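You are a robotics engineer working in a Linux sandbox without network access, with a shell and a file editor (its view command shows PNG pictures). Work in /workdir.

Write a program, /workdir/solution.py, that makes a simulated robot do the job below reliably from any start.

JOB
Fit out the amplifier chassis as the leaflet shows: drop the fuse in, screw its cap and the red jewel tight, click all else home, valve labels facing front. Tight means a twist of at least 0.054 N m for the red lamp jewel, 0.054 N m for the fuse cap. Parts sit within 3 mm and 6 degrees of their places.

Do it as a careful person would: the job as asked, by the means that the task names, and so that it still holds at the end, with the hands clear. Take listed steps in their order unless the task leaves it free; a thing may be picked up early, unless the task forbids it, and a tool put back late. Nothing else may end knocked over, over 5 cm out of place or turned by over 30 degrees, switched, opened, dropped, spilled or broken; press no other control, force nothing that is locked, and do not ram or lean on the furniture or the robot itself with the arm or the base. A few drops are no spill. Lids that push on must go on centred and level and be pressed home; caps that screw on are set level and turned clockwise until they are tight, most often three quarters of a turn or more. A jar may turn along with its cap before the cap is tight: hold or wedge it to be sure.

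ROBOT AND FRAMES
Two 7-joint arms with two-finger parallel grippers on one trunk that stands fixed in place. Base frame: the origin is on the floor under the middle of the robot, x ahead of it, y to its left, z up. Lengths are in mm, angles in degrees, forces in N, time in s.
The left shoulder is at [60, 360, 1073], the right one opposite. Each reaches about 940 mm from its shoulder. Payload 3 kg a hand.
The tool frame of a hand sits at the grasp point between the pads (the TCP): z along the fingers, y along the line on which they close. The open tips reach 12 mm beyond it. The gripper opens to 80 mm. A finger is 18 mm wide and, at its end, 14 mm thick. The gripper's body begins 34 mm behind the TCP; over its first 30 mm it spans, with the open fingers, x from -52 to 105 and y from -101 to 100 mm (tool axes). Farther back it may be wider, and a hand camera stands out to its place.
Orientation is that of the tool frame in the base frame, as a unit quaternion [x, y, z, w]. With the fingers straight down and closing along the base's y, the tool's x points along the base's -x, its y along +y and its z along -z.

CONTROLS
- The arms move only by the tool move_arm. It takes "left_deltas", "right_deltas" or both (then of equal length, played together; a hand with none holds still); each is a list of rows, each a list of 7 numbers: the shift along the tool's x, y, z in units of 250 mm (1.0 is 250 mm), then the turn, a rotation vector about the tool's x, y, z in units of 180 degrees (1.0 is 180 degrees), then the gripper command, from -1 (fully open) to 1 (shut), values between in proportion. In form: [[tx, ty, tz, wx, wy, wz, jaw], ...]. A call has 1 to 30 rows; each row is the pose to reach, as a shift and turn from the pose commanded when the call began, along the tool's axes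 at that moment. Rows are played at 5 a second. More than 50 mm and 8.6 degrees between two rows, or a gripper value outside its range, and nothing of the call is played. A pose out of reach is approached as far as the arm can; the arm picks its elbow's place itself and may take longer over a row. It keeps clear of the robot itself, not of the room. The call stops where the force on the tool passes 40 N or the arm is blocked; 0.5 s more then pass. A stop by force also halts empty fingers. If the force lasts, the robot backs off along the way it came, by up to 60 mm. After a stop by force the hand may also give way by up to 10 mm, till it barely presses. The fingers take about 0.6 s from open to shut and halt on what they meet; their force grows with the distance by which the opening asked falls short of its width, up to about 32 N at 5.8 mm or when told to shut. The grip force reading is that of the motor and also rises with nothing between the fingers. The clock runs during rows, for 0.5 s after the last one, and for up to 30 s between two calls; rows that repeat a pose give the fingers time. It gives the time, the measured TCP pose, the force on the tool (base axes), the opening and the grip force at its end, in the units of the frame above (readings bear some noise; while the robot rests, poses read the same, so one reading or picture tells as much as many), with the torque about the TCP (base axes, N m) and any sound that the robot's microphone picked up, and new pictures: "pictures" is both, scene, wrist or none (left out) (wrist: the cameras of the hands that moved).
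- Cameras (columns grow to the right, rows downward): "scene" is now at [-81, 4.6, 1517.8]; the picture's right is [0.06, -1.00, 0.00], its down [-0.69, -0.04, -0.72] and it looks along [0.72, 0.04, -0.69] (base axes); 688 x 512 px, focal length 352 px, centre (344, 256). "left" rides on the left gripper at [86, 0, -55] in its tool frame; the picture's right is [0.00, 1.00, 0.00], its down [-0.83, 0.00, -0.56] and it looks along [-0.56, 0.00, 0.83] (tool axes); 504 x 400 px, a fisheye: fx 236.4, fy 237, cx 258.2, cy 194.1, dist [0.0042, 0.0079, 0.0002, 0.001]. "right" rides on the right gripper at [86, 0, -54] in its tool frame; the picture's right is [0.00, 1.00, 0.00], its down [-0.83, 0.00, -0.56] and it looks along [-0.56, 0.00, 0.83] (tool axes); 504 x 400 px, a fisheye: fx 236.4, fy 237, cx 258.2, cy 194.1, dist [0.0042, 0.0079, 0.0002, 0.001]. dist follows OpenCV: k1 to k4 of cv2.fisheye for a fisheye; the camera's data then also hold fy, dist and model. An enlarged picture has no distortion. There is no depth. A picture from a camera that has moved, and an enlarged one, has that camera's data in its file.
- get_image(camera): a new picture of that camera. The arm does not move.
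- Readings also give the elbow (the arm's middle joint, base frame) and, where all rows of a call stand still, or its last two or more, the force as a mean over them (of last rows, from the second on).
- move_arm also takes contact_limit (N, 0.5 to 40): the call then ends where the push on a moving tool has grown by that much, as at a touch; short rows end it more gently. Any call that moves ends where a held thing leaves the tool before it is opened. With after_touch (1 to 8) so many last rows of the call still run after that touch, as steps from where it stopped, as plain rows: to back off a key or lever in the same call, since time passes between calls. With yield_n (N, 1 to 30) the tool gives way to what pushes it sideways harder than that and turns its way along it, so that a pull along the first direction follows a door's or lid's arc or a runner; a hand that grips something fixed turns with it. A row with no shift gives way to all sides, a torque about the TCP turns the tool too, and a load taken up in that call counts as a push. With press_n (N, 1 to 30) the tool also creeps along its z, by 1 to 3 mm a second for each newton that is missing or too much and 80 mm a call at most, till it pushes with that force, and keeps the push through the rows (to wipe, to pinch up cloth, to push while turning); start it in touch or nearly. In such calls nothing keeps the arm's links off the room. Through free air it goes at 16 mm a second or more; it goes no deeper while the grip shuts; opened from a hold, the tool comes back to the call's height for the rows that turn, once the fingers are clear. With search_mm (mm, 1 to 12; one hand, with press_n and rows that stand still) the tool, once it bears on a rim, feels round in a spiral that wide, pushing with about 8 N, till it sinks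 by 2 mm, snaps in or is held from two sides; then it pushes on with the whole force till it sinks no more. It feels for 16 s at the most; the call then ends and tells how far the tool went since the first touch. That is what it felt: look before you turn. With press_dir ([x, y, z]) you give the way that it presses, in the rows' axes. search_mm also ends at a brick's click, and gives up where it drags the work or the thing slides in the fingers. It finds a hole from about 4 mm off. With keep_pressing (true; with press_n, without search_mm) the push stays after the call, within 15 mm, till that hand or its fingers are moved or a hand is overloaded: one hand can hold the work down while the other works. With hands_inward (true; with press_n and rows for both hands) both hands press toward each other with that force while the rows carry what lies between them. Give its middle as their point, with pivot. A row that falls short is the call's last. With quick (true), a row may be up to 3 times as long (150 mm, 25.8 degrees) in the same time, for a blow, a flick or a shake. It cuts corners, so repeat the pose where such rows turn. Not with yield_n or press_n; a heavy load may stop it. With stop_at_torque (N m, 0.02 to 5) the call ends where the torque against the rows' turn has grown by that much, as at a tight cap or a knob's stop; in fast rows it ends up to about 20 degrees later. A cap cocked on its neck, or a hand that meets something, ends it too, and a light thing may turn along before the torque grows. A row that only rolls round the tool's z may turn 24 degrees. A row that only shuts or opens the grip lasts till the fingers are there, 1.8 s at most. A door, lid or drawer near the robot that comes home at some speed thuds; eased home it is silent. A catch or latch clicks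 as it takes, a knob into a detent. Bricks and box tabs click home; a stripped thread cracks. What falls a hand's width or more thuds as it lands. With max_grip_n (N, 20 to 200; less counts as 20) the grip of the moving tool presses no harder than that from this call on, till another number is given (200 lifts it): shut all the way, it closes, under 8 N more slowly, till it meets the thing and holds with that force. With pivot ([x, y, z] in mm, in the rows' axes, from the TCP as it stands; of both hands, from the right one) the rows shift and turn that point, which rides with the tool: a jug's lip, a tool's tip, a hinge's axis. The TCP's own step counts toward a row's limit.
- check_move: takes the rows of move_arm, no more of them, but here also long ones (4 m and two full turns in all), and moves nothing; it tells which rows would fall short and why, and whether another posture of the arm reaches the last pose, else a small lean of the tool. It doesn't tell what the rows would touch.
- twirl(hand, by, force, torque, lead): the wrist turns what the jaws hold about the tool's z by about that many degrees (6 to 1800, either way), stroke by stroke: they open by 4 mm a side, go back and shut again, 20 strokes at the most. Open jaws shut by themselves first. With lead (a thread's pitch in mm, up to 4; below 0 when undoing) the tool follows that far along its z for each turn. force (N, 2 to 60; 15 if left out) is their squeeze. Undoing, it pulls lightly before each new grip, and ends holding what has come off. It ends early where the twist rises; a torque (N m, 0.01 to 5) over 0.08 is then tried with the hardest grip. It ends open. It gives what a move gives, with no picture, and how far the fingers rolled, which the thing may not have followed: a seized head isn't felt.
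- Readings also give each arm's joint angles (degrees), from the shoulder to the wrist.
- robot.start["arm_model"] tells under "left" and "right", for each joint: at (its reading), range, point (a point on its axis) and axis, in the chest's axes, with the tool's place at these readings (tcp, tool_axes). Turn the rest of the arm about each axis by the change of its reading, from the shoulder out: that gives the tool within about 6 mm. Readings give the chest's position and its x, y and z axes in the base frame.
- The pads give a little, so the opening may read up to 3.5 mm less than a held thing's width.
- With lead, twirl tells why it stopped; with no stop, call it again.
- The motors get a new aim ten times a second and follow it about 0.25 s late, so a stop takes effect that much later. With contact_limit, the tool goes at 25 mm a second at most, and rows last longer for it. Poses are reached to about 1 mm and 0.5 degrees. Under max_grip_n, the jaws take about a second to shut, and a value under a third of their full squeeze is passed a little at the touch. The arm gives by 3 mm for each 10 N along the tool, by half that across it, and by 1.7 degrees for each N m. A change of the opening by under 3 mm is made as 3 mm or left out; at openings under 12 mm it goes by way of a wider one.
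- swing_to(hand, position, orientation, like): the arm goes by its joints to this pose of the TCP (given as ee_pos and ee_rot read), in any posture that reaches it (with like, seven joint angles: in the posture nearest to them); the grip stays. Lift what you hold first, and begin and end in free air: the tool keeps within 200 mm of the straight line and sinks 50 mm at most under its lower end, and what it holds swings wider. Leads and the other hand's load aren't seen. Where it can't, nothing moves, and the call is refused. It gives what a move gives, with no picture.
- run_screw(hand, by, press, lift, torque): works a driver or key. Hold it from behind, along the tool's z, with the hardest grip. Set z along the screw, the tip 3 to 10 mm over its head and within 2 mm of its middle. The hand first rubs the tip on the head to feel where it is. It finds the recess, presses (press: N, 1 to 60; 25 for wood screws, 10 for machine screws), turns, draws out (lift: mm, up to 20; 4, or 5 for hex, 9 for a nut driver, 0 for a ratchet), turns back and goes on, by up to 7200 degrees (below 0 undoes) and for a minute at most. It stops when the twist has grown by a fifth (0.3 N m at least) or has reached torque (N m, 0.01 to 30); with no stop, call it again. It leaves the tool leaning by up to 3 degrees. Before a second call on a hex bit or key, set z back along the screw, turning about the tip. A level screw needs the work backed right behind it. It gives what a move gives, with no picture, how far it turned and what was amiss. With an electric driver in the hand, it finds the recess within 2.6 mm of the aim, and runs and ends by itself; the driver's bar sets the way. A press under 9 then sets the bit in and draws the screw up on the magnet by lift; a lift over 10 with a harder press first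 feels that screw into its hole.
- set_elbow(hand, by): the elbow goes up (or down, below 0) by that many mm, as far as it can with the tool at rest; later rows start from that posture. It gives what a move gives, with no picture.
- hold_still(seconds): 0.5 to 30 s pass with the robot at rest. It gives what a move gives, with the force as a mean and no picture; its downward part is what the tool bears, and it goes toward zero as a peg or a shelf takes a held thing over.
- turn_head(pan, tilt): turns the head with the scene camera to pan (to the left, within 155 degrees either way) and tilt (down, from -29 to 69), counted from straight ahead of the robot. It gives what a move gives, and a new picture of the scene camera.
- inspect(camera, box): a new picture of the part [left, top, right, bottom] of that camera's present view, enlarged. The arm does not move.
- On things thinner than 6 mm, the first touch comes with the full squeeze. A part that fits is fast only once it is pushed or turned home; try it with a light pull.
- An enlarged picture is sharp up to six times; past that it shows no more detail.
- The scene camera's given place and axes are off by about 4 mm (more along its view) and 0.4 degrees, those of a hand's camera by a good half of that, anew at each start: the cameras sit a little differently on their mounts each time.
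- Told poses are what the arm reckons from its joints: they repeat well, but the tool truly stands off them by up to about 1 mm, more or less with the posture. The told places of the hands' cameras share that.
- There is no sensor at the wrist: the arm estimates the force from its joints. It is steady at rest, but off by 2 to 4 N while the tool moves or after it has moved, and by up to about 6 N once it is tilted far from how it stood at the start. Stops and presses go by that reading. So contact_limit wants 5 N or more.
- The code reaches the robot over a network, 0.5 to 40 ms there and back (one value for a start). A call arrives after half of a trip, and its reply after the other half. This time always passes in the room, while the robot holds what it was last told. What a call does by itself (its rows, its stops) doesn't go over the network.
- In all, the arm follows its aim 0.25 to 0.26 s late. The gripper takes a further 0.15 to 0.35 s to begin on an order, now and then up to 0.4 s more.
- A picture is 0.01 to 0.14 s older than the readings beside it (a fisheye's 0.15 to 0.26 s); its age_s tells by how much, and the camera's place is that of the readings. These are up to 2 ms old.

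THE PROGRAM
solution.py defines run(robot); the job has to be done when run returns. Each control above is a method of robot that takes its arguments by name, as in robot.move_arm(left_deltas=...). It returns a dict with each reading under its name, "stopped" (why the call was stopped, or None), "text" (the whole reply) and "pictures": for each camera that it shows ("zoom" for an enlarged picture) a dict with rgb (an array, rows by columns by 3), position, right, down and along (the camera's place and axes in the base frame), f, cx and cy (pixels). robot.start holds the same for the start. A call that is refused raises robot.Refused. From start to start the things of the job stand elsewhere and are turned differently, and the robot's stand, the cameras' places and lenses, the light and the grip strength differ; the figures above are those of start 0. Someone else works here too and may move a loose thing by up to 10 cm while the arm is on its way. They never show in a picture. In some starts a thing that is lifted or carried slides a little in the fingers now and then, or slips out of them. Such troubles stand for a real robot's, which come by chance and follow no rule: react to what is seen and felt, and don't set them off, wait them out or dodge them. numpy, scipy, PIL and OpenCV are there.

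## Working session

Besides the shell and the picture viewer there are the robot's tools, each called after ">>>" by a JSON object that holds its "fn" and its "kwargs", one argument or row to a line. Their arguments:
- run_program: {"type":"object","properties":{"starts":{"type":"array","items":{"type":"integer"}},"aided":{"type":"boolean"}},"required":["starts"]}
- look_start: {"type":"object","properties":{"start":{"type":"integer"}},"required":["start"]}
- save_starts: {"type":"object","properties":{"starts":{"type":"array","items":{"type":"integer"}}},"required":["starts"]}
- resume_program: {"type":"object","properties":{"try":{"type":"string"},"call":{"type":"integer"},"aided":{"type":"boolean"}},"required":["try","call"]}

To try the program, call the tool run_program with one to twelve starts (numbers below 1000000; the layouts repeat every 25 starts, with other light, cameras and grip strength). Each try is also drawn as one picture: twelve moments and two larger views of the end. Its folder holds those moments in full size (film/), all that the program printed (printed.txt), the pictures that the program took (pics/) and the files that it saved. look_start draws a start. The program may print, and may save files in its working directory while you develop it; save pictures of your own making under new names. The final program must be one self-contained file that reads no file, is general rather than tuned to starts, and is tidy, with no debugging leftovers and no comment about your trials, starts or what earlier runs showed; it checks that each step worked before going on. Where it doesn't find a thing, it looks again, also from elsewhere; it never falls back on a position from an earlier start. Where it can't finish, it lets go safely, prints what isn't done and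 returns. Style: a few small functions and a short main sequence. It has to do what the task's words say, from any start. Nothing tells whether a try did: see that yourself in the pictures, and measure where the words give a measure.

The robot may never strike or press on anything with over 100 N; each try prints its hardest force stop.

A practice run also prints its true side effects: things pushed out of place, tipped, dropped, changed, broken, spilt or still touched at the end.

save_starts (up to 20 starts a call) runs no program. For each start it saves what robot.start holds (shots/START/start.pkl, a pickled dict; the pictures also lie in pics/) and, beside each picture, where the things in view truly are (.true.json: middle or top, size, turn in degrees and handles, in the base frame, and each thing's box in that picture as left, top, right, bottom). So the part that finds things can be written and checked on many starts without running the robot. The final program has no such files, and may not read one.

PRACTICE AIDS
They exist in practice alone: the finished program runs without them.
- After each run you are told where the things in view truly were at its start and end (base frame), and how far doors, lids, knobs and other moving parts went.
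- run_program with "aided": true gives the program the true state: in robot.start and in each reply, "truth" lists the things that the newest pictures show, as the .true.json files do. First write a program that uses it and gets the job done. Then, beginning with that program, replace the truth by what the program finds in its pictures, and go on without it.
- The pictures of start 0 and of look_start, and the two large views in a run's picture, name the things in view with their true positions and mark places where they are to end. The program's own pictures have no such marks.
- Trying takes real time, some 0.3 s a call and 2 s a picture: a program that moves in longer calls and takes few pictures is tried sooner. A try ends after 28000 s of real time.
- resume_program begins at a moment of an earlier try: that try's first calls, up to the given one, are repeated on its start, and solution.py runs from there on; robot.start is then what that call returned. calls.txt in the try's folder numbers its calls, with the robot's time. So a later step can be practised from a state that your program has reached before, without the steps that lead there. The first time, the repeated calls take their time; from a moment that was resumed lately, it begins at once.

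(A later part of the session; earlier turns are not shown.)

View /workdir/dev/a.png

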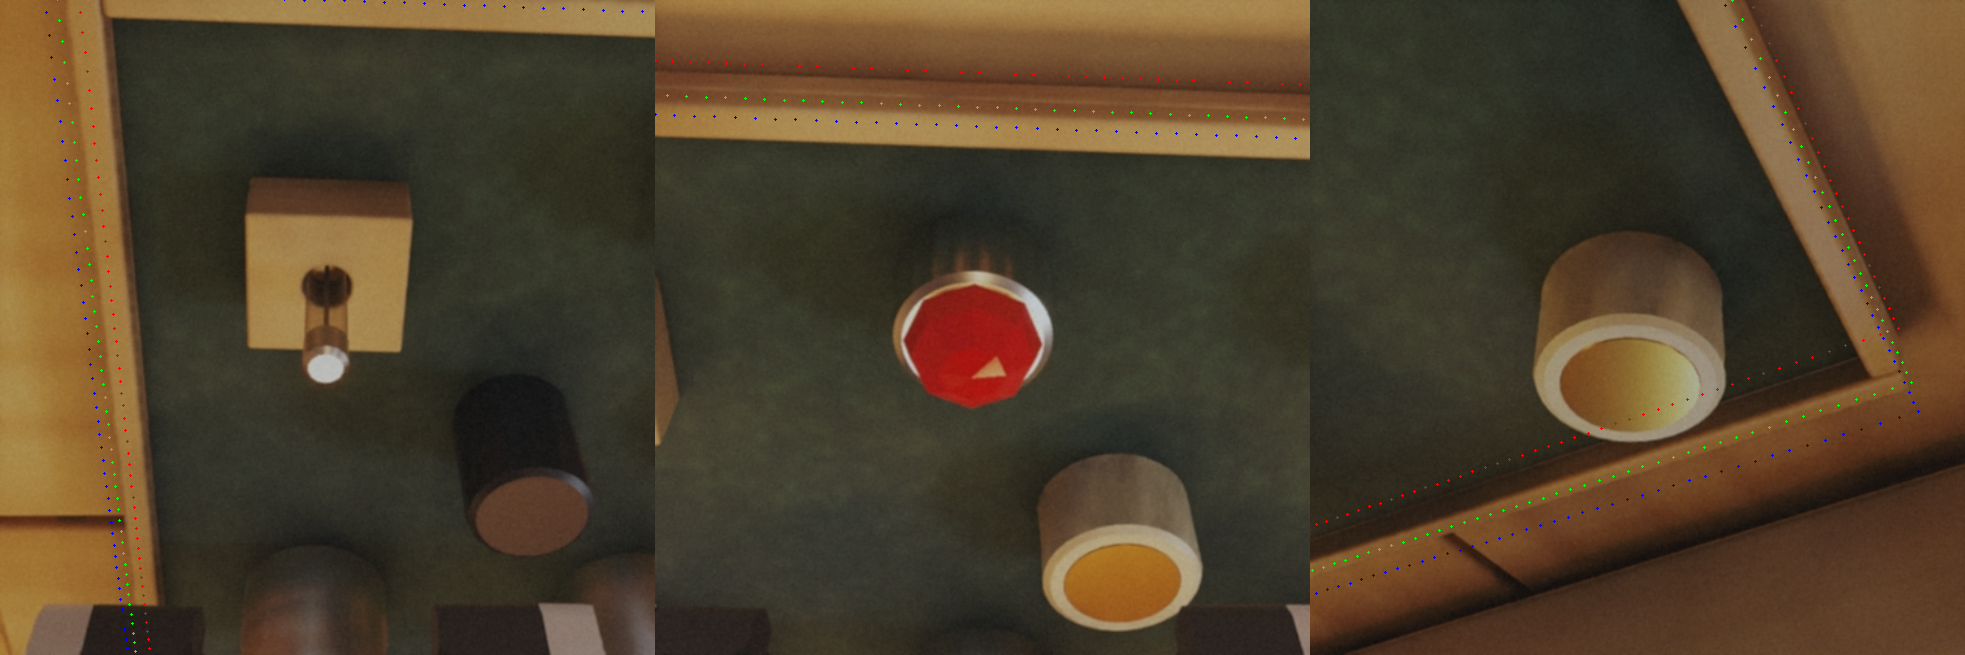

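```bash
cd /workdir && ls && wc -l src/*.py dev/*.py && cat src/a_core.py src/b_view.py
```

```text
__pycache__
dev
pics
runs
shots
solution.py
src
start0
  155 src/a_core.py
   78 src/b_view.py
  104 src/d_hand.py
  277 src/f_job.py
   77 dev/aid.py
   20 dev/ba0.py
   52 dev/ba1.py
   32 dev/ba2.py
   31 dev/ba3.py
   25 dev/coarse.py
  127 dev/core.py
   32 dev/devtail.py
   14 dev/e2.py
   35 dev/e3.py
   40 dev/e4.py
   44 dev/explore1.py
   23 dev/geo.py
  138 dev/hand.py
   57 dev/lib0.py
   14 dev/load.py
   14 dev/m.py
   20 dev/mont.py
   11 dev/o.py
   12 dev/t1.py
   23 dev/t2.py
   16 dev/t3.py
   11 dev/t4.py
   27 dev/t5.py
   27 dev/t6.py
   26 dev/tab.py
   39 dev/tail.py
   80 dev/x.py
 1681 total
"""Fits out the valve amplifier chassis. Lengths are in mm, angles in degrees, forces in N."""
from dataclasses import dataclass

import cv2
import numpy as np
from scipy.optimize import least_squares
from scipy.spatial.transform import Rotation

UP = np.array([0.0, 0.0, 1.0])
BENCH = 740.0
FELT = BENCH + 6
RACK = BENCH + 8
PLATE = BENCH + 55.5
SHOULDER = {'left': np.array([60.0, 360, 1073]), 'right': np.array([60.0, -360, 1073])}


@dataclass(frozen=True)
class Kind:
    """A sort of part. Heights of its foot are counted from the chassis plate."""
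    name: str
    radius: float
    height: float
    depth: float  # of the grasp point under the top
    width: float  # between the pads
    entry: float  # foot height at which it meets its seat
    home: float  # foot height when fitted
    fit: str
    valve: bool = False


FUSE = Kind('cartridge fuse', 3, 32, 2, 5.5, 22, -0.5, 'drop')
CAP = Kind('fuse cap', 10.5, 24, 1, 20, 31.5, 11.5, 'screw')
JEWEL = Kind('red lamp jewel', 11.5, 23.5, 3, 22, 20, 2.5, 'screw')
KNOB = Kind('amplifier knob', 13.5, 17, -1, 26, 13, 1.5, 'click')
SMALL = Kind('small valve', 10.5, 56.5, 14, 20, 15, 0.5, 'click', True)
CAN = Kind('screening can', 14.5, 60, 8, 29, 57, 1.5, 'click')
CAPACITOR = Kind('blue smoothing capacitor', 17.5, 63.5, 10, 35, 14, 0, 'click')
RECTIFIER = Kind('rectifier valve', 22, 121, 14, 36, 14.5, 0.5, 'click', True)
BLACK = Kind('black based valve', 16.5, 108.5, 18, 30, 14.5, 0.5, 'click', True)

# The leaflet's steps with their seats, from the middle of the plate: x to the back, y to the left.
HOLDER, TONE = (-68, -168), (-72, 68)
STEPS = [(FUSE, HOLDER), (CAP, HOLDER), (JEWEL, (-75, -85)), (KNOB, TONE), (KNOB, (-72, 135)),
         *[(kind, (-12, y)) for kind in (SMALL, CAN) for y in (38, 103, 168)],
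         (CAPACITOR, (-12, -40)), (CAPACITOR, (-16, -110)),
         (RECTIFIER, (62, -66)), (BLACK, (62, 10)), (BLACK, (62, 82))]
STAGE = (-26, -170)

# Solids on the chassis as (x, y, half length, half width, rounding, top): plate, transformers, switch, seats.
SOLIDS = [(0, 0, 105, 210, 0, 0), (69, 167, 25, 35, 0, 61), (63, -160, 31, 42, 0, 72), (-72, -5, 0, 0, 7, 24),
          *[(*seat, 0, 0, kind.radius + 3, kind.entry) for kind, seat in STEPS if kind not in (CAP, CAN)]]

# Marks printed on the plate: a red triangle before each valve socket, a ring of dots round each knob.
TRIANGLES = np.array([(-32.65, 165.45), (-32.65, 101.45), (-32.65, 37.4), (35.4, 80.75), (35.4, 9.8), (35.4, -65.1)])
DOTS = np.array([(-69.9 + 18.15 * np.cos(a), y + 18.15 * np.sin(a))
                 for y in (133, 67) for a in np.radians(np.linspace(-131.25, 131.25, 11))])
MARKS = np.c_[np.r_[TRIANGLES, DOTS], np.zeros(28)]


class Trouble(Exception):
    """A step did not go as it should."""


# ---------------------------------------------------------------- geometry

def spin(degrees):
    return Rotation.from_euler('z', degrees, degrees=True)


def heading(v):
    return np.degrees(np.arctan2(v[1], v[0]))


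def attitude(twist, lean=0, toward=None):
    """Fingers down, turned about the vertical by twist, their tips leaning toward a heading."""
    toward = twist if toward is None else toward
    return Rotation.from_euler('ZYZ', [toward, 180 - lean, toward - twist], degrees=True)


class Pose:
    def __init__(self, p=(0, 0, 0), R=Rotation.identity()):
        self.p, self.R = np.array(p, float), R

    def at(self, *points):
        return self.p + np.asarray(points if len(points) == 3 else points[0]) @ self.R.as_matrix().T

    def __mul__(self, other):
        return Pose(self.at(other.p), self.R * other.R)

    def __add__(self, shift):
        return Pose(self.p + shift, self.R)

    def inv(self):
        return Pose(-self.R.inv().apply(self.p), self.R.inv())

    def share(self, part):
        return Pose(self.p * part, Rotation.from_rotvec(self.R.as_rotvec() * part))

    def raised(self, z):
        return self + max(z - self.p[2], 0) * UP

    @property
    def axis(self):
        return self.R.apply(UP)

    @property
    def yaw(self):
        return heading(self.R.apply([1, 0, 0]))


def nudge(x):
    return Pose(x[:3], Rotation.from_rotvec(x[3:6], degrees=True))


@dataclass(eq=False)
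class Part:
    """One part. Its pose sits at the middle of its foot, with a valve's label toward -x."""
    kind: Kind
    pose: Pose

    @property
    def top(self):
        return self.pose.at(0, 0, self.kind.height)

    @property
    def middle(self):
        return self.pose.at(0, 0, self.kind.height / 2)

    @property
    def solid(self):
        run = self.top - self.pose.p
        top = max(self.top[2], self.pose.p[2]) + self.kind.radius * np.hypot(*self.pose.axis[:2])
        return (*self.middle[:2], np.hypot(*run[:2]) / 2, 0, self.kind.radius, top, heading(run))


def grid(*spans):
    """Points that fill a box, given as (low, high, count) for each axis."""
    return np.stack(np.meshgrid(*[np.linspace(*span) for span in spans]), -1).reshape(-1, len(spans))


def gripper_points(opening):
    """Points on the fingers, the body, the camera and the wrist, in the tool's frame."""
    finger = np.r_[grid((-9, 9, 4), (0, 14, 3), (12, -10, 2)), grid((-10, 10, 4), (20, 26, 2), (-30, -30, 1))]
    finger = finger + [0, opening / 2, 0]
    return np.r_[finger, finger * [1, -1, 1], grid((-24, 24, 5), (-101, 101, 21), (-34, -34, 1)),
                 grid((-32, 32, 2), (-101, 101, 21), (-48, -48, 1)), grid((-52, -36, 3), (-18, 18, 4), (-35, -35, 1)),
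                 grid((68, 105, 4), (-18, 18, 4), (-37, -65, 2)), grid((-55, 55, 8), (-55, 55, 8), (-95, -95, 1))]


def clearance(points, solids):
    """The least gap between the points and solids of (x, y, half length, half width, rounding, top, yaw)."""
    x, y, length, width, rounding, top, yaw = np.transpose(solids)
    local = ((points[:, :2] @ [1, 1j])[:, None] - x - 1j * y) * np.exp(-1j * np.radians(yaw))
    beside = np.hypot(np.maximum(abs(local.real) - length, 0), np.maximum(abs(local.imag) - width, 0)) - rounding
    return np.maximum(np.where(beside > 0, beside, -np.inf), points[:, 2:] - top).min()


# ---------------------------------------------------------------- seeing

class View:
    def __init__(self, picture, place=None, fix=None):
        self.rgb = picture['rgb'].astype(np.float32)
        self.f, self.centre = picture['f'], np.array([picture['cx'], picture['cy']])
        self.dist = picture.get('dist')
        axes = np.array([picture[k] for k in ('right', 'down', 'along')]).T
        self.told = Pose(picture['position'] if place is None else place, Rotation.from_matrix(axes))
        self.pose = self.told * fix if fix else self.told

    def pixels(self, points, pose=None):
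        pose = pose or self.pose
        d = (np.asarray(points) - pose.p) @ pose.R.as_matrix()
        if self.dist is None:
            return self.centre + self.f * d[..., :2] / np.maximum(d[..., 2:], 1e-3)
        r = np.linalg.norm(d[..., :2], axis=-1, keepdims=True) + 1e-9
        return self.centre + self.f * np.arctan2(r, d[..., 2:]) * d[..., :2] / r

    def plan(self, centre, half, scale):
        steps = np.arange(-half, half, 1 / scale)
        corners = np.array([(-1, -1, 0), (1, -1, 0), (1, 1, 0), (-1, 1, 0)]) * 10.0
        warp = cv2.getPerspectiveTransform(np.float32((corners[:, :2] + half) * scale),
                                           np.float32(self.pixels(centre + corners)))
        return cv2.warpPerspective(self.rgb, warp, (len(steps),) * 2, flags=cv2.INTER_LINEAR | cv2.WARP_INVERSE_MAP,
                                   borderMode=cv2.BORDER_REPLICATE)


def spots(value, reach, least, areas, scale):
    size = int(reach * scale) | 1
    rise = cv2.morphologyEx(cv2.GaussianBlur(value, (0, 0), 0.3 * scale), cv2.MORPH_TOPHAT, np.ones((size, size)))
    peak = cv2.dilate(rise, np.ones((size, size)))
    mask = (rise > peak / 2) & (peak > least)
    _, _, stats, centres = cv2.connectedComponentsWithStats(mask.astype(np.uint8))
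    w, h, area = (stats[:, 2:] / [scale, scale, scale ** 2]).T
    return centres[(area > areas[0]) & (area < areas[1]) & (np.maximum(w / h, h / w) < 1.5)] / scale


def find_marks(view, guess, half=330, scale=3):
    plan = view.plan(guess.p, half, scale)
    red, green = plan[..., 0], plan[..., 1]
    origin = guess.p[:2] - half
    seen = [origin + spots((red - green) / (red + green + 20), 12, 0.15, (17, 42), scale),
            origin + spots(np.log(plan.mean(2) + 10), 5, 0.35, (1.5, 9), scale)]
    seen = [s @ [1, 1j] for s in seen]
    model = MARKS[:, :2] @ [1, 1j]

    def match(shift, turn, within):
        pairs = []
        for k, m in enumerate(shift + turn * model):
            near = seen[k >= len(TRIANGLES)]
            if len(near) and abs(near - m).min() < within:
                pairs.append((k, near[abs(near - m).argmin()]))
        return pairs

    facing = np.exp(1j * np.radians(heading(guess.R.apply([1, 0, 0]))))
    tries = [(complex(*guess.p[:2]), facing)]
    for a in seen[0]:
        for b in seen[0]:
            for i in range(len(TRIANGLES)):
                for j in range(i):
                    turn = (a - b) / (model[i] - model[j])
                    if abs(abs(turn) - 1) < 0.04 and abs(np.angle(turn / facing)) < 0.7:
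                        turn /= abs(turn)
                        tries.append(((a + b - turn * (model[i] + model[j])) / 2, turn))
    pairs = max((match(*t, 2.5) for t in tries), key=lambda pairs: sum(4 if k < 6 else 1 for k, _ in pairs))
    for within in (2.0, 1.2, None):
        if sum(4 if k < 6 else 1 for k, _ in pairs) < 12:
            return None
        index, points = map(np.array, zip(*pairs))
        turn = np.exp(1j * np.angle(np.vdot(model[index] - model[index].mean(), points - points.mean())))
        shift = points.mean() - turn * model[index].mean()
        if within:
            pairs = match(shift, turn, within)
    pose = Pose([shift.real, shift.imag, PLATE], spin(np.angle(turn, deg=True)))
    return pose, MARKS[index], view.pixels(np.c_[points.real, points.imag, np.full(len(points), PLATE)])
```

```bash
cd /workdir && cat src/d_hand.py src/f_job.py
```

```text
# ---------------------------------------------------------------- one arm

class Hand:
    def __init__(self, robot, side):
        self.robot, self.side = robot, side
        self.lens = View(robot.get_image(camera=side)['pictures'][side])
        self.reply = robot.hold_still(seconds=0.5)
        self.mount = self.pose.inv() * self.lens.told
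        self.fix = Pose()
        self.opening = 80.0
        self.load = None  # the held part, posed in the tool's frame

    def read(self, name):
        return np.array(self.reply[f'{self.side}_{name}'], float)

    @property
    def pose(self):
        return Pose(self.read('ee_pos'), Rotation.from_quat(self.read('ee_rot')))

    def play(self, steps, **options):
        """Plays one call, and tells whether it stopped early at a touch that was asked for."""
        rows = [[*(s.p / 250), *(s.R.as_rotvec() / np.pi), 1 - self.opening / 40] for s in steps]
        self.reply = self.robot.move_arm(**{f'{self.side}_deltas': np.array(rows).tolist()}, **options)
        stopped = self.reply['stopped']
        if stopped and (not options or 'left the tool' in stopped or 'passed its limit' in stopped):
            raise Trouble(stopped)
        return bool(stopped)

    def move(self, goal, pace=40, rest=0, **options):
        """Goes straight to a pose, by at most pace in a row."""
        for _ in range(8):
            way = self.pose.inv() * goal
            length = np.linalg.norm(way.p)
            count = int(max(length / pace, np.degrees(way.R.magnitude()) / 8)) + 1
            shares = [k / count for k in range(1, min(count, 26) + 1) if length * k / count < 245]
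            last = len(shares) == count
            touched = self.play([way.share(s) for s in shares + [1] * (rest * last)], **options)
            if touched or last:
                return touched
        raise Trouble(f'the {self.side} hand does not get to its goal')

    def settle(self, goal, pace=40):
        for _ in range(3):
            self.move(goal, pace, rest=2)
            miss = self.pose.inv() * goal
            if np.linalg.norm(miss.p) < 0.5 and miss.R.magnitude() < 0.006:
                return
        if np.linalg.norm(miss.p) > 3:
            raise Trouble(f'the {self.side} hand falls short of its goal')

    def press(self, force, **options):
        """Pushes straight down, and tells whether something snapped in."""
        self.play([Pose()] * 6, press_n=force, press_dir=list(self.pose.R.inv().apply(-UP)), **options)
        return 'snap' in self.reply['text']

    def grip(self, opening):
        self.opening = float(np.clip(opening, 0, 80))
        self.play([Pose()] * 3)
        return self.read('opening')

    def outline(self):
        if not self.load:
            return gripper_points(self.opening)
        r = self.load.kind.radius
        hull = self.load.pose.at(grid((-r, r, 3), (-r, r, 3), (0, self.load.kind.height, 3)))
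        return np.r_[gripper_points(self.load.kind.width), hull]

    def travel(self, goal, solids):
        """Goes to a pose by way of the lowest line that clears the solids."""
        outline = self.outline()
        for height in np.arange(BENCH, BENCH + 400, 12):
            start, end = self.pose.raised(height), goal.raised(height)
            way = start.inv() * end
            shares = np.linspace(0, 1, int(np.linalg.norm(way.p) / 15 + way.R.magnitude() * 8) + 2)
            if all(clearance((start * way.share(s)).at(outline), solids) > 14 for s in shares):
                break
        if start.p[2] > self.pose.p[2] + 1:
            self.move(start)
        if end.p[2] > goal.p[2] + 1:
            self.move(end)
        self.settle(goal)

    def look(self, point, width):
        """An enlarged picture of what lies round a point."""
        camera = self.pose * self.mount
        half = np.clip(self.lens.f * width / 2 / np.linalg.norm(point - camera.p), 42, 150)
        u, v = np.clip(self.lens.pixels(point, camera), half, np.array(self.lens.rgb.shape[1::-1]) - half)
        reply = self.robot.inspect(camera=self.side, box=[int(c) for c in (u - half, v - half, u + half, v + half)])
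        return View(reply['pictures']['zoom'], camera.p, self.fix)

    def bearing(self, point):
        return heading(point - SHOULDER[self.side])

    def reaches(self, pose):
        """Whether the wrist is within the arm's length there."""
        arm = pose.p - 207 * pose.axis - SHOULDER[self.side]
        return np.hypot(arm @ pose.axis, np.linalg.norm(np.cross(arm, pose.axis)) - 88) < 706

    def reaching(self, point, twist):
        """The most upright pose with its grasp point there."""
        poses = [Pose(point, attitude(twist, lean, self.bearing(point))) for lean in range(50)]
        return next((pose for pose in poses if self.reaches(pose) and self.reaches(pose + 35 * UP)), poses[-1])


# ---------------------------------------------------------------- the bench and what is known of it

LEANS = (0, 8, 16, 24, 32, 40)
TWISTS = range(-80, 81, 16)


class Bench:
    def __init__(self, robot):
        self.robot = robot
        self.hands = self.left, self.right = Hand(robot, 'left'), Hand(robot, 'right')
        self.chassis = None
        self.loose, self.fitted, self.rims = [], [], []

    def seat(self, kind, place, height=None):
        return self.chassis * Pose([*place, kind.home if height is None else height])

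    def solids(self, but=None):
        solids = [(0, 0, 9999, 9999, 0, BENCH, 0), *self.rims]
        if self.chassis:
            solids += [(*self.chassis.at(x, y, 0)[:2], *size, PLATE + top, self.chassis.yaw)
                       for x, y, *size, top in SOLIDS]
        parts = self.loose + [Part(kind, self.seat(kind, place)) for kind, place in self.fitted]
        return np.array(solids + [part.solid for part in parts if part is not but])

    def park(self, hand):
        rest = Pose([450, 600 if hand is self.left else -400, 1080], attitude(0))
        if np.linalg.norm(hand.pose.p - rest.p) > 20:
            hand.travel(rest, self.solids())

    def go(self, hand, pose, but=None):
        self.park(self.right if hand is self.left else self.left)
        hand.travel(pose, self.solids(but))


def grasp_pose(kind, pose, lean, twist):
    """The tool's pose on an upright part."""
    rise = kind.height - kind.depth + (lean / 12 if kind.height < 30 else 0)
    return pose * Pose(rise * UP, attitude(twist, lean))


def grasp_costs(hand, kind, pose, solids):
    """How awkward each lean and twist is for a part in this pose."""
    outline = gripper_points(kind.width + 14)
    costs = np.full((len(LEANS), len(TWISTS)), np.inf)
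    for i, j in np.ndindex(costs.shape):
        tool = grasp_pose(kind, pose, LEANS[i], TWISTS[j])
        turn = abs(TWISTS[j] + pose.yaw - hand.bearing(tool.p))
        if turn < 105 and hand.reaches(tool) and hand.reaches(tool + 70 * UP):
            gap = clearance(tool.at(outline), solids)
            if gap > 2:
                costs[i, j] = LEANS[i] + abs(TWISTS[j]) / 10 + 3 * max(9 - gap, 0)
    return costs


def plan(bench, part, goal):
    """The easiest way to carry a part to a pose with one hand: (cost, hand, lean, first twist, last twist)."""
    plans = []
    for hand in bench.hands:
        first, last = (grasp_costs(hand, part.kind, pose, bench.solids(part)) for pose in (part.pose, goal))
        costs = first[:, :, None] + last[:, None, :]
        if part.kind.valve:
            costs += np.where(np.eye(len(TWISTS)), 0, np.inf)
        i, j, k = np.unravel_index(costs.argmin(), costs.shape)
        plans.append((costs[i, j, k], hand, LEANS[i], TWISTS[j], TWISTS[k]))
    return min(plans, key=lambda plan: plan[0])


# ---------------------------------------------------------------- moving the chassis

def sight_chassis(bench, hand):
    """Takes the chassis' pose from its printed marks."""
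    for twist in (-60, 0, -90):
        bench.go(hand, hand.reaching(bench.chassis.at(-120, 60, 130), twist))
        found = find_marks(hand.look(bench.chassis.at(-40, 70, 0), 220), bench.chassis)
        if found:
            bench.chassis = found[0]
            return
    raise Trouble('the marks on the chassis are not to be seen')


def draw_closer(bench, x):
    """Walks the chassis within reach, pulling at the tone shaft and the fuse holder by turns."""
    hand, y = bench.left, bench.chassis.p[1]
    for _ in range(16):
        way, yaw = bench.chassis.p[0] - x, bench.chassis.yaw
        note('chassis', bench.chassis.p, yaw)
        if way < 6 and abs(yaw) < 2.5:
            return
        if yaw > 2:
            post = bench.chassis.at(*HOLDER, 16)
            grasp, stroke = hand.reaching(post, hand.bearing(post)), (yaw + np.clip(way / 25, 0, 1.5)) * 10
        else:
            grasp, stroke = hand.reaching(bench.chassis.at(*TONE, 16), -90), min(way, (4.5 - yaw) * 9)
            grasp += 30 * np.hypot(*grasp.axis[:2]) * UP
        hand.opening = 40
        bench.go(hand, grasp + 35 * UP)
        hand.settle(grasp, 10)
        hand.grip(0)
        try:
            hand.move(hand.pose + [-stroke - 3, np.clip(y - bench.chassis.p[1], -6, 6), 0], 6, rest=2)
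            note('pulled', stroke, hand.read('wrist_force'))
            hand.move(hand.pose + hand.read('wrist_force') * 0.2)
        except Trouble:
            pass
        hand.grip(40)
        hand.move(hand.pose + 40 * UP)
        sight_chassis(bench, hand)
    raise Trouble('the chassis does not come within reach')


def push_back(bench, home):
    """Slides the chassis back with both fingertips on its front."""
    hand = bench.left
    start, end = (pose * Pose([x, 0, -14], attitude(0, 30)) for pose, x in ((bench.chassis, -135), (home, -114)))
    hand.opening = 80
    bench.go(hand, start + 40 * UP)
    hand.move(start, 15)
    hand.move(end, 6, rest=2)
    note('pushed', hand.read('wrist_force'), hand.pose.p - end.p)
    hand.move(hand.pose + [-30, 0, 0], 15)
    bench.chassis = home


def calibrate(bench, hand):
    """Finds how the camera sits on the hand from the marks, seen at three turns of the wrist."""
    above = bench.chassis.at(-40, 70, 170)
    while not hand.reaches(Pose(above + [15, 0, 0], attitude(0))):
        above += spin(hand.bearing(above)).apply([-10, 0, 0])
    sights = []
    for twist in (-70, 0, 70):
        bench.go(hand, Pose(above, attitude(hand.bearing(above) + twist)))
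        view = hand.look(bench.chassis.at(-25, 60, 0), 250)
        found = find_marks(view, bench.chassis)
        if found:
            sights.append((view, *found[1:]))
    if not sights:
        raise Trouble(f'the {hand.side} camera does not find the marks on the chassis')

    def placed(x):
        return bench.chassis * Pose([x[6], x[7], 0], spin(x[8]))

    def misfit(x):
        errors = [(view.pixels(placed(x).at(marks), view.told * nudge(x)) - pixels).ravel() / view.f * 1500
                  for view, marks, pixels in sights]
        return np.concatenate(errors + [x[:3] / 2, x[3:6] / 0.25])

    fit = least_squares(misfit, np.zeros(9), loss='soft_l1')
    hand.fix, bench.chassis = nudge(fit.x), placed(fit.x)
    note('calibrated', hand.side, len(sights), fit.x, 'res', np.median(abs(fit.fun)), bench.chassis.p, bench.chassis.yaw)


# ---------------------------------------------------------------- handling the parts

def pick(bench, part, hand, lean, twist):
    kind = part.kind
    hand.opening = kind.width + 14
    bench.go(hand, grasp_pose(kind, part.pose, lean, twist) + (kind.depth + 50) * UP)
    locate(bench, hand, part)
    grasp = grasp_pose(kind, part.pose, lean, twist)
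    hand.settle(grasp + (kind.depth + 20) * UP)
    hand.settle(grasp, 8)
    width = hand.grip(0)
    note('grip', kind.name, hand.side, lean, twist, width, hand.read('wrist_force'))
    if abs(width - kind.width) > 3:
        raise Trouble(f'the fingers missed the {kind.name}')
    hand.load = Part(kind, hand.pose.inv() * part.pose)
    bench.loose.remove(part)
    hand.move(hand.pose + 25 * UP, 8)


def let_go(hand):
    kind, hand.load = hand.load.kind, None
    hand.grip(kind.width + 14)
    hand.move(hand.pose + (kind.depth + 45) * UP, 20, rest=2)


def set_down(bench, hand, goal):
    kind = hand.load.kind
    tool = goal * hand.load.pose.inv()
    bench.go(hand, tool + 25 * UP)
    inspect_load(hand)
    hand.move(tool + 6 * UP, 10)
    hand.move(tool + -3 * UP, 2, contact_limit=6)
    part = Part(kind, goal)
    bench.loose.append(part)
    let_go(hand)
    return part


def insert(bench, hand, place, turn):
    kind = hand.load.kind
    seat = bench.seat(kind, place) * Pose(R=spin(turn))
    bench.go(hand, seat * hand.load.pose.inv() + (kind.entry - kind.home + 35) * UP)
    inspect_load(hand)
    seat = locate_seat(bench, hand, kind, place) * Pose(R=spin(turn))
    tool = seat * hand.load.pose.inv()
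    hand.settle(tool + (kind.entry - kind.home + 4) * UP, 15)
    stop = {'drop': 8, 'screw': 2, 'click': 0}[kind.fit]
    hand.move(tool + stop * UP, 3, contact_limit=6)
    note('touch', kind.name, hand.pose.p - tool.p)
    if kind.fit == 'click':
        if not hand.press(28, search_mm=4):
            note('NO SNAP')
    elif hand.pose.p[2] > tool.p[2] + stop + 3:
        hand.press(5, search_mm=3)
    note('in', kind.name, hand.pose.p - tool.p, hand.read('wrist_force'), hand.read('opening'))
    let_go(hand)
    bench.fitted.append((kind, place))
    check(bench, hand, kind, place)
    if kind.fit == 'screw':
        screw(bench, hand, kind, place)


def screw(bench, hand, kind, place):
    grasp = grasp_pose(kind, bench.seat(kind, place, kind.home + 3), 0, 0)
    if not hand.reaches(grasp + 30 * UP):
        hand = bench.left
    hand.opening = kind.width + 14
    bench.go(hand, grasp + 30 * UP)
    hand.settle(grasp, 8)
    for _ in range(3):
        hand.reply = bench.robot.twirl(hand=hand.side, by=1300, force=15, torque=0.1, lead=1)
        note('twirl', hand.pose.p - grasp.p)
        if 'torque asked for' in hand.reply['text']:
            break
    hand.move(hand.pose + 45 * UP, 20, rest=2)
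    check(bench, hand, kind, place)


def fit(bench, kind, place):
    seat = bench.seat(kind, place)
    parts = [part for part in bench.loose if part.kind is kind]
    if not parts:
        raise Trouble(f'no {kind.name} is to be seen')
    part = min(parts, key=lambda part: np.linalg.norm(part.top - seat.p))
    cost, hand, lean, first, last = plan(bench, part, seat)
    note('plan', kind.name, cost, hand.side, lean, first, last)
    if cost > 45 and not kind.valve and kind is not FUSE:
        stage = bench.seat(kind, STAGE, 0)
        cost, hand, lean, first, last = plan(bench, part, stage)
        note('plan stage', cost, hand.side, lean, first, last)
        if cost == np.inf:
            raise Trouble(f'the {kind.name} is out of reach')
        pick(bench, part, hand, lean, first)
        part = set_down(bench, hand, stage * Pose(R=spin(last - first)))
        part.pose = stage
        cost, hand, lean, first, last = plan(bench, part, seat)
        note('plan', cost, hand.side, lean, first, last)
    if cost == np.inf:
        raise Trouble(f'the {kind.name} is out of reach')
    pick(bench, part, hand, lean, first)
    insert(bench, hand, place, last - first)


def run(robot):
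    bench = Bench(robot)
    for hand in bench.hands:
        bench.park(hand)
    survey(bench)
    sight_chassis(bench, bench.left)
    home = bench.chassis
    draw_closer(bench, max(735, home.p[0] - 190))
    for hand in (bench.left, bench.right):
        calibrate(bench, hand)
    for kind, place in STEPS:
        for attempt in range(2):
            try:
                fit(bench, kind, place)
                break
            except Trouble as trouble:
                note('TROUBLE', kind.name, trouble)
                recover(bench)
    push_back(bench, home)
    bench.park(bench.left)
    survey(bench, False)
```

```bash
cd /workdir && cat dev/aid.py dev/tail.py dev/t5.py dev/t6.py dev/m.py dev/coarse.py
```

```text
KINDS = {k.name: k for k, _ in STEPS}
def from_truth(t):
    kind = KINDS[t['name']]
    if t['tilt'] > 20:
        note('LYING', t)
        return None
    return Part(kind, Pose([*t['centre'][:2], t['foot_top_z'][0]], spin(t['yaw'] + 90 if kind.valve else 0)))

def scene_zoom(bench, point, half):
    u, v = bench.scene.pixels(point)
    z = bench.robot.inspect(camera='scene', box=[int(u - half), int(v - half * .744), int(u + half), int(v + half * .744)])
    view = View(z['pictures']['zoom']); keep(view, 'scene', None, None)
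    return view

def survey(bench, first=True):
    bench.scene = View(bench.robot.turn_head(pan=10, tilt=38)['pictures']['scene'])
    seen = list(TRUTH[0])
    guess = bench.chassis or Pose([860, 200, PLATE], spin(0))
    found = find_marks(scene_zoom(bench, guess.p, 85), guess)
    if bench.chassis is None: bench.chassis = found[0]
    c = bench.chassis.p
    for dy in (-360, 350):
        scene_zoom(bench, np.array([750, c[1] + dy, 770]), 70); seen += TRUTH[0]
    if not first and bench.chassis is None: return
    bench.loose = []
    for t in seen:
        if t['name'] == 'chassis parts tray' and not bench.rims:
            T = Pose(t['centre'], spin(t['yaw'] + 90))
            bench.rims = [(*T.at(x, y, 0)[:2], a, b, 3, 758, T.yaw) for x, y, a, b in ((114, 0, 0, 97), (-114, 0, 0, 97), (0, 97, 114, 0), (0, -97, 114, 0))]
        if t['name'] in KINDS:
            p = from_truth(t)
            if p and all(np.linalg.norm(p.pose.p - q.pose.p) > 5 for q in bench.loose) and all(k is not p.kind or np.linalg.norm((bench.seat(k, s).p - p.pose.p)[:2]) > 8 for k, s in bench.fitted):
                bench.loose.append(p)
    note('survey', [(p.kind.name[:5], p.pose.p) for p in bench.loose])

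def nearest(kind, point):
    c = [t for t in TRUTH[0] if t['name'] == kind.name]
    return min(c, key=lambda t: np.linalg.norm(np.array(t['centre']) - point)) if c else None

def locate(bench, hand, part):
    keep(hand.look(part.middle, 70 + part.kind.height * .6), 'pick', hand, part)
    t = nearest(part.kind, part.middle)
    if t is None or np.linalg.norm(t['centre'] - part.middle) > 12 or t['tilt'] > 20:
        raise Trouble(f'MOVED {part.kind.name} {part.middle} {t}')
    if np.linalg.norm(t['centre'] - part.middle) > 2.5: note('SHIFTED', t['centre'] - part.middle)
    part.pose = from_truth(t).pose

def inspect_load(hand):
    part = Part(hand.load.kind, hand.pose * hand.load.pose)
    keep(hand.look(part.middle, 60 + part.kind.height * .7), 'held', hand, part)
    t = nearest(part.kind, part.middle)
    if t: note('held', 'SLID' * bool(np.linalg.norm(t['centre'] - part.middle) > 2.8 or t['tilt'] > 2), t['centre'] - part.middle, t['tilt'], (t['yaw'] + 90 - part.pose.yaw) * part.kind.valve)

def locate_seat(bench, hand, kind, place):
    seat = bench.seat(kind, place)
    keep(hand.look(seat.p + kind.entry / 2 * UP, 90), 'seat', hand, Part(kind, seat))
    return seat

def check(bench, hand, kind, place):
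    part = Part(kind, bench.seat(kind, place))
    keep(hand.look(part.middle, 70 + part.kind.height * .6), 'done', hand, part)
    t = nearest(kind, part.middle)
    if t: note('done', kind.name, t['centre'] - part.middle, t['tilt'], (t['yaw'] + 90 - part.pose.yaw) * kind.valve)

def recover(bench):
    for hand in bench.hands:
        hand.reply = bench.robot.hold_still(seconds=1)
        if hand.pose.p[0] > 500:
            keep(hand.look(hand.pose.at(0, 0, 60), 400), 'lost', hand, None)
            note('near', [(t['name'], t['centre'], t['tilt']) for t in TRUTH[0] if t['name'] in KINDS and (t['tilt'] > 5 or np.linalg.norm(t['centre'] - hand.pose.p) < 130)])
            hand.load = None
            hand.grip(50)
            hand.move(hand.pose + 60 * UP)
            bench.park(hand)
    survey(bench, False)


import pickle as _pk, time as _time
_LOG = []; _KEPT = []; TRUTH = [[]]
_out = open('notes.txt', 'w')
def _fmt(a):
    if isinstance(a, np.ndarray): return '[' + ' '.join(f'{v:.1f}'.rstrip('0').rstrip('.') for v in a.ravel()) + ']'
    if isinstance(a, (float, np.floating)): return f'{a:.2f}'
    if isinstance(a, Pose): return _fmt(a.p) + _fmt(a.R.as_euler('ZYZ', degrees=True))
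    if isinstance(a, (tuple, list)): return '(' + ' '.join(map(_fmt, a)) + ')'
    return str(a)
_calls = [0]
def note(*a):
    _out.write(f'#{_calls[0]} ' + ' '.join(map(_fmt, a)) + '\n'); _out.flush()
def _m(p): return (p.p, p.R.as_quat())
def keep(view, role, hand=None, part=None, **more):
    name = f'k{_calls[0]:04d}_{role}.png'
    cv2.imwrite(name, view.rgb[..., ::-1].astype(np.uint8))
    _KEPT.append(dict(file=name, n=_calls[0], role=role, f=view.f, centre=view.centre, cam=_m(view.pose), side=hand and hand.side, tool=hand and _m(hand.pose),
                      opening=hand and hand.read('opening'), kind=part and part.kind.name, guess=part and _m(part.pose), truth=TRUTH[0], **more))
    _pk.dump(_KEPT, open('kept.pkl', 'wb'))
class _Spy:
    def __init__(s, robot): s._r = robot; s.start = robot.start; s.Refused = robot.Refused
    def __getattr__(s, name):
        f = getattr(s._r, name)
        def call(**kw):
            r = f(**kw); _calls[0] += 1
            extra = [l for l in r['text'].split('\n') if not l.startswith(('left_', 'right_', 'chest', 'head', 'time_s', 'left joints', 'right joints', 'stops so far', 'taken')) and 'times; it has' not in l and 'changed by as much' not in l]
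            if extra and name != 'check_move': note('   >', name, ' | '.join(extra).replace('; the commanded pose is now the measured one', '')[:300])
            if r.get('pictures'): TRUTH[0] = list(r.get('truth') or [])
            _LOG.append((_calls[0], name, {k: v for k, v in kw.items() if 'deltas' not in k}, {k: v for k, v in r.items() if k not in ('pictures', 'text', 'truth')}))
            return r
        return call
_run = run
def run(robot):
    import warnings; warnings.simplefilter('ignore')
    t = _time.time()
    try: _run(_Spy(robot))
    finally: note('real time', _time.time() - t, 'cpu', _time.process_time()); _pk.dump(_LOG, open('log.pkl', 'wb'))
import os,pickle,json,glob,time,types
os.chdir('/tmp');exec(open('/workdir/solution.py').read())
import warnings;warnings.simplefilter('ignore')
for s in (2,5,9,16,17,18,13):
    T=[]
    for f in glob.glob(f'/workdir/shots/{s}/pics/*.true.json'):
        j=json.load(open(f));T+=j if isinstance(j,list) else j['things']
    b=Bench.__new__(Bench);b.hands=[]
    for side in('left','right'):
        h=Hand.__new__(Hand);h.side=side;b.hands.append(h)
    b.loose=[];b.fitted=[];b.rims=[]
    for t in T:
        if t['name']=='chassis parts tray':
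            P=Pose(t['centre'],spin(t['yaw']+90));b.rims=[(*P.at(x,y,0)[:2],a,c,3,758,P.yaw) for x,y,a,c in((114,0,0,97),(-114,0,0,97),(0,97,114,0),(0,-97,114,0))]
        if t['name'] in KINDS:
            p=from_truth(t)
            if p and all(np.linalg.norm(p.pose.p-q.pose.p)>5 for q in b.loose):b.loose.append(p)
    if not any(p.kind is FUSE for p in b.loose): b.loose.append(Part(FUSE,Pose([*P.at(-75,-64,0)[:2],746])))
    b.chassis=Pose([740,P.p[1]+342,PLATE]);o=[];t0=time.time()
    for kind,place in STEPS:
        seat=b.seat(kind,place);part=min([p for p in b.loose if p.kind is kind],key=lambda p:np.linalg.norm(p.top-seat.p))
        c,h,l,f,la=plan(b,part,seat);r=f'{kind.name[:5]}:{c:.0f}{h.side[0]}{l}/{f}/{la}'
        if c>45 and not kind.valve:
            c,h,l,f,la=plan(b,part,b.seat(kind,STAGE,0));r+=f'>{c:.0f}{h.side[0]}{l}/{f}/{la}'
            part.pose=b.seat(kind,STAGE,0);c,h,l,f,la=plan(b,part,seat);r+=f'>{c:.0f}{h.side[0]}{l}/{f}/{la}'
        o.append(r);b.loose.remove(part);b.fitted.append((kind,place))
    print(s,round(time.time()-t0),' '.join(o))
import sys;sys.path.insert(0,'dev')
from core import *
import pickle,glob
def load2(run):
    L=pickle.load(open(f'{run}/log.pkl','rb'));out=[];last=None
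    for n,name,kw,rec in L:
        if 'left_ee_pos' in rec:last=rec
        if 'zoom' in rec['pictures']:out.append((n,kw['camera'],dict(rec['pictures']['zoom']),last,rec.get('truth')))
    fs=sorted(glob.glob(f'{run}/pics/*zoom.png'),key=lambda f:int(f.split('/')[-1].split('_')[0]))[-len(out):]
    FIX=dict(left=[1.76,.11,2.68,-.19,.17,.14],right=[1.87,.63,4.9,-.14,-.2,-.21]);M=dict(left=[85.71,-1.81,-55.63],right=[86.1,1.1,-55.8])
    res=[]
    for f,(n,side,p,st,tr) in zip(fs,out):
        p['rgb']=cv2.imread(f)[...,::-1]
        tool=Pose(st[side+'_ee_pos'],Rotation.from_quat(st[side+'_ee_rot']))
        res.append((n,View(p,tool.at(*M[side]),nudge(np.array(FIX[side]))),tr,f))
    return res
if __name__=='__main__':
    T=Pose([792,-173,0],spin(-2));ims=[]
    for run,k in (('runs/014_start16',0),('runs/015_start16',1),('runs/019_start16',0)):
        n,v,tr,f=load2(run)[k];im=np.ascontiguousarray(cv2.resize(v.rgb[...,::-1].astype(np.uint8),None,fx=1.3,fy=1.3))
        for z,c in ((740,(0,0,255)),(752,(0,255,0)),(758,(255,0,0))):
            s=np.linspace(-1,1,80);o=np.ones(80)
            for P in (np.c_[117.5*s,100*o],np.c_[117.5*s,-100*o],np.c_[117.5*o,100*s],np.c_[-117.5*o,100*s]):
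                for u in v.pixels(T.at(np.c_[P,o*z]))*1.3:
                    if abs(u).max()<2000:cv2.circle(im,(int(u[0]),int(u[1])),1,c,-1)
        ims.append(im)
    cv2.imwrite('dev/a.png',np.hstack(ims))
import sys,glob,numpy as np,cv2
# usage: m.py out cols files...
out,cols=sys.argv[1],int(sys.argv[2])
fs=sys.argv[3:]
ims=[cv2.imread(f) for f in fs]
H=max(i.shape[0] for i in ims);W=max(i.shape[1] for i in ims)
rows=-(-len(ims)//cols)
M=np.zeros((rows*H,cols*W,3),np.uint8)
for k,(f,i) in enumerate(zip(fs,ims)):
    i=i.copy();cv2.putText(i,f.replace('runs/','').replace('/pics/',' ')[-30:],(4,14),0,.45,(0,255,255),1)
    M[k//cols*H:k//cols*H+i.shape[0],k%cols*W:k%cols*W+i.shape[1]]=i
if M.shape[1]>2000:
    s=2000/M.shape[1];M=cv2.resize(M,None,fx=s,fy=s,interpolation=cv2.INTER_AREA)
cv2.imwrite(out,M)
import sys;sys.path.insert(0,'dev')
from geo import *
import json
from scipy.ndimage import map_coordinates
pts=[];w=[]
for y in np.linspace(-195,195,27):
    pts+=[(-55,y,0),(-88,y,0),(-36,y,0),(-102,y,-12),(-102,y,-42),(-135,y,-56)];w+=[-1,-1,1,-1,-1,1]
for y in np.linspace(-100,110,15): pts+=[(20,y,0),(90,y,0)];w+=[1,1]
for y in (-190,-150,-130,140,165,190):
    for z in (15,45): pts.append((38,y,z));w.append(-1)
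for x in (-95,-80,-65,-50):
    for y in (-222,222): pts.append((x,y,0));w.append(1)
pts=np.array(pts,float);w=np.array(w,float);w-=w.mean()
for s in range(25):
    d=pickle.load(open(f'shots/{s}/start.pkl','rb'));p=d['pictures']['scene']
    g=np.log(p['rgb'].astype(np.float32).mean(2)+10)
    best=(-9,)
    X,Y=np.meshgrid(np.arange(720,1000,4.),np.arange(80,340,5.));T=np.c_[X.ravel(),Y.ravel(),np.full(X.size,796)]
    for yaw in range(-12,13,2):
        P=Ro.from_euler('z',yaw,degrees=True).apply(pts)[None]+T[:,None]
        uv=proj(p,P.reshape(-1,3));v=map_coordinates(g,uv.T[::-1],order=1).reshape(len(T),-1)
        v-=v.mean(1,keepdims=True);sc=v@w/np.linalg.norm(v,axis=1)/np.linalg.norm(w)
        k=sc.argmax()
        if sc[k]>best[0]:best=(sc[k],T[k],yaw)
    print(s,round(best[0],2),best[1][:2],best[2])
```

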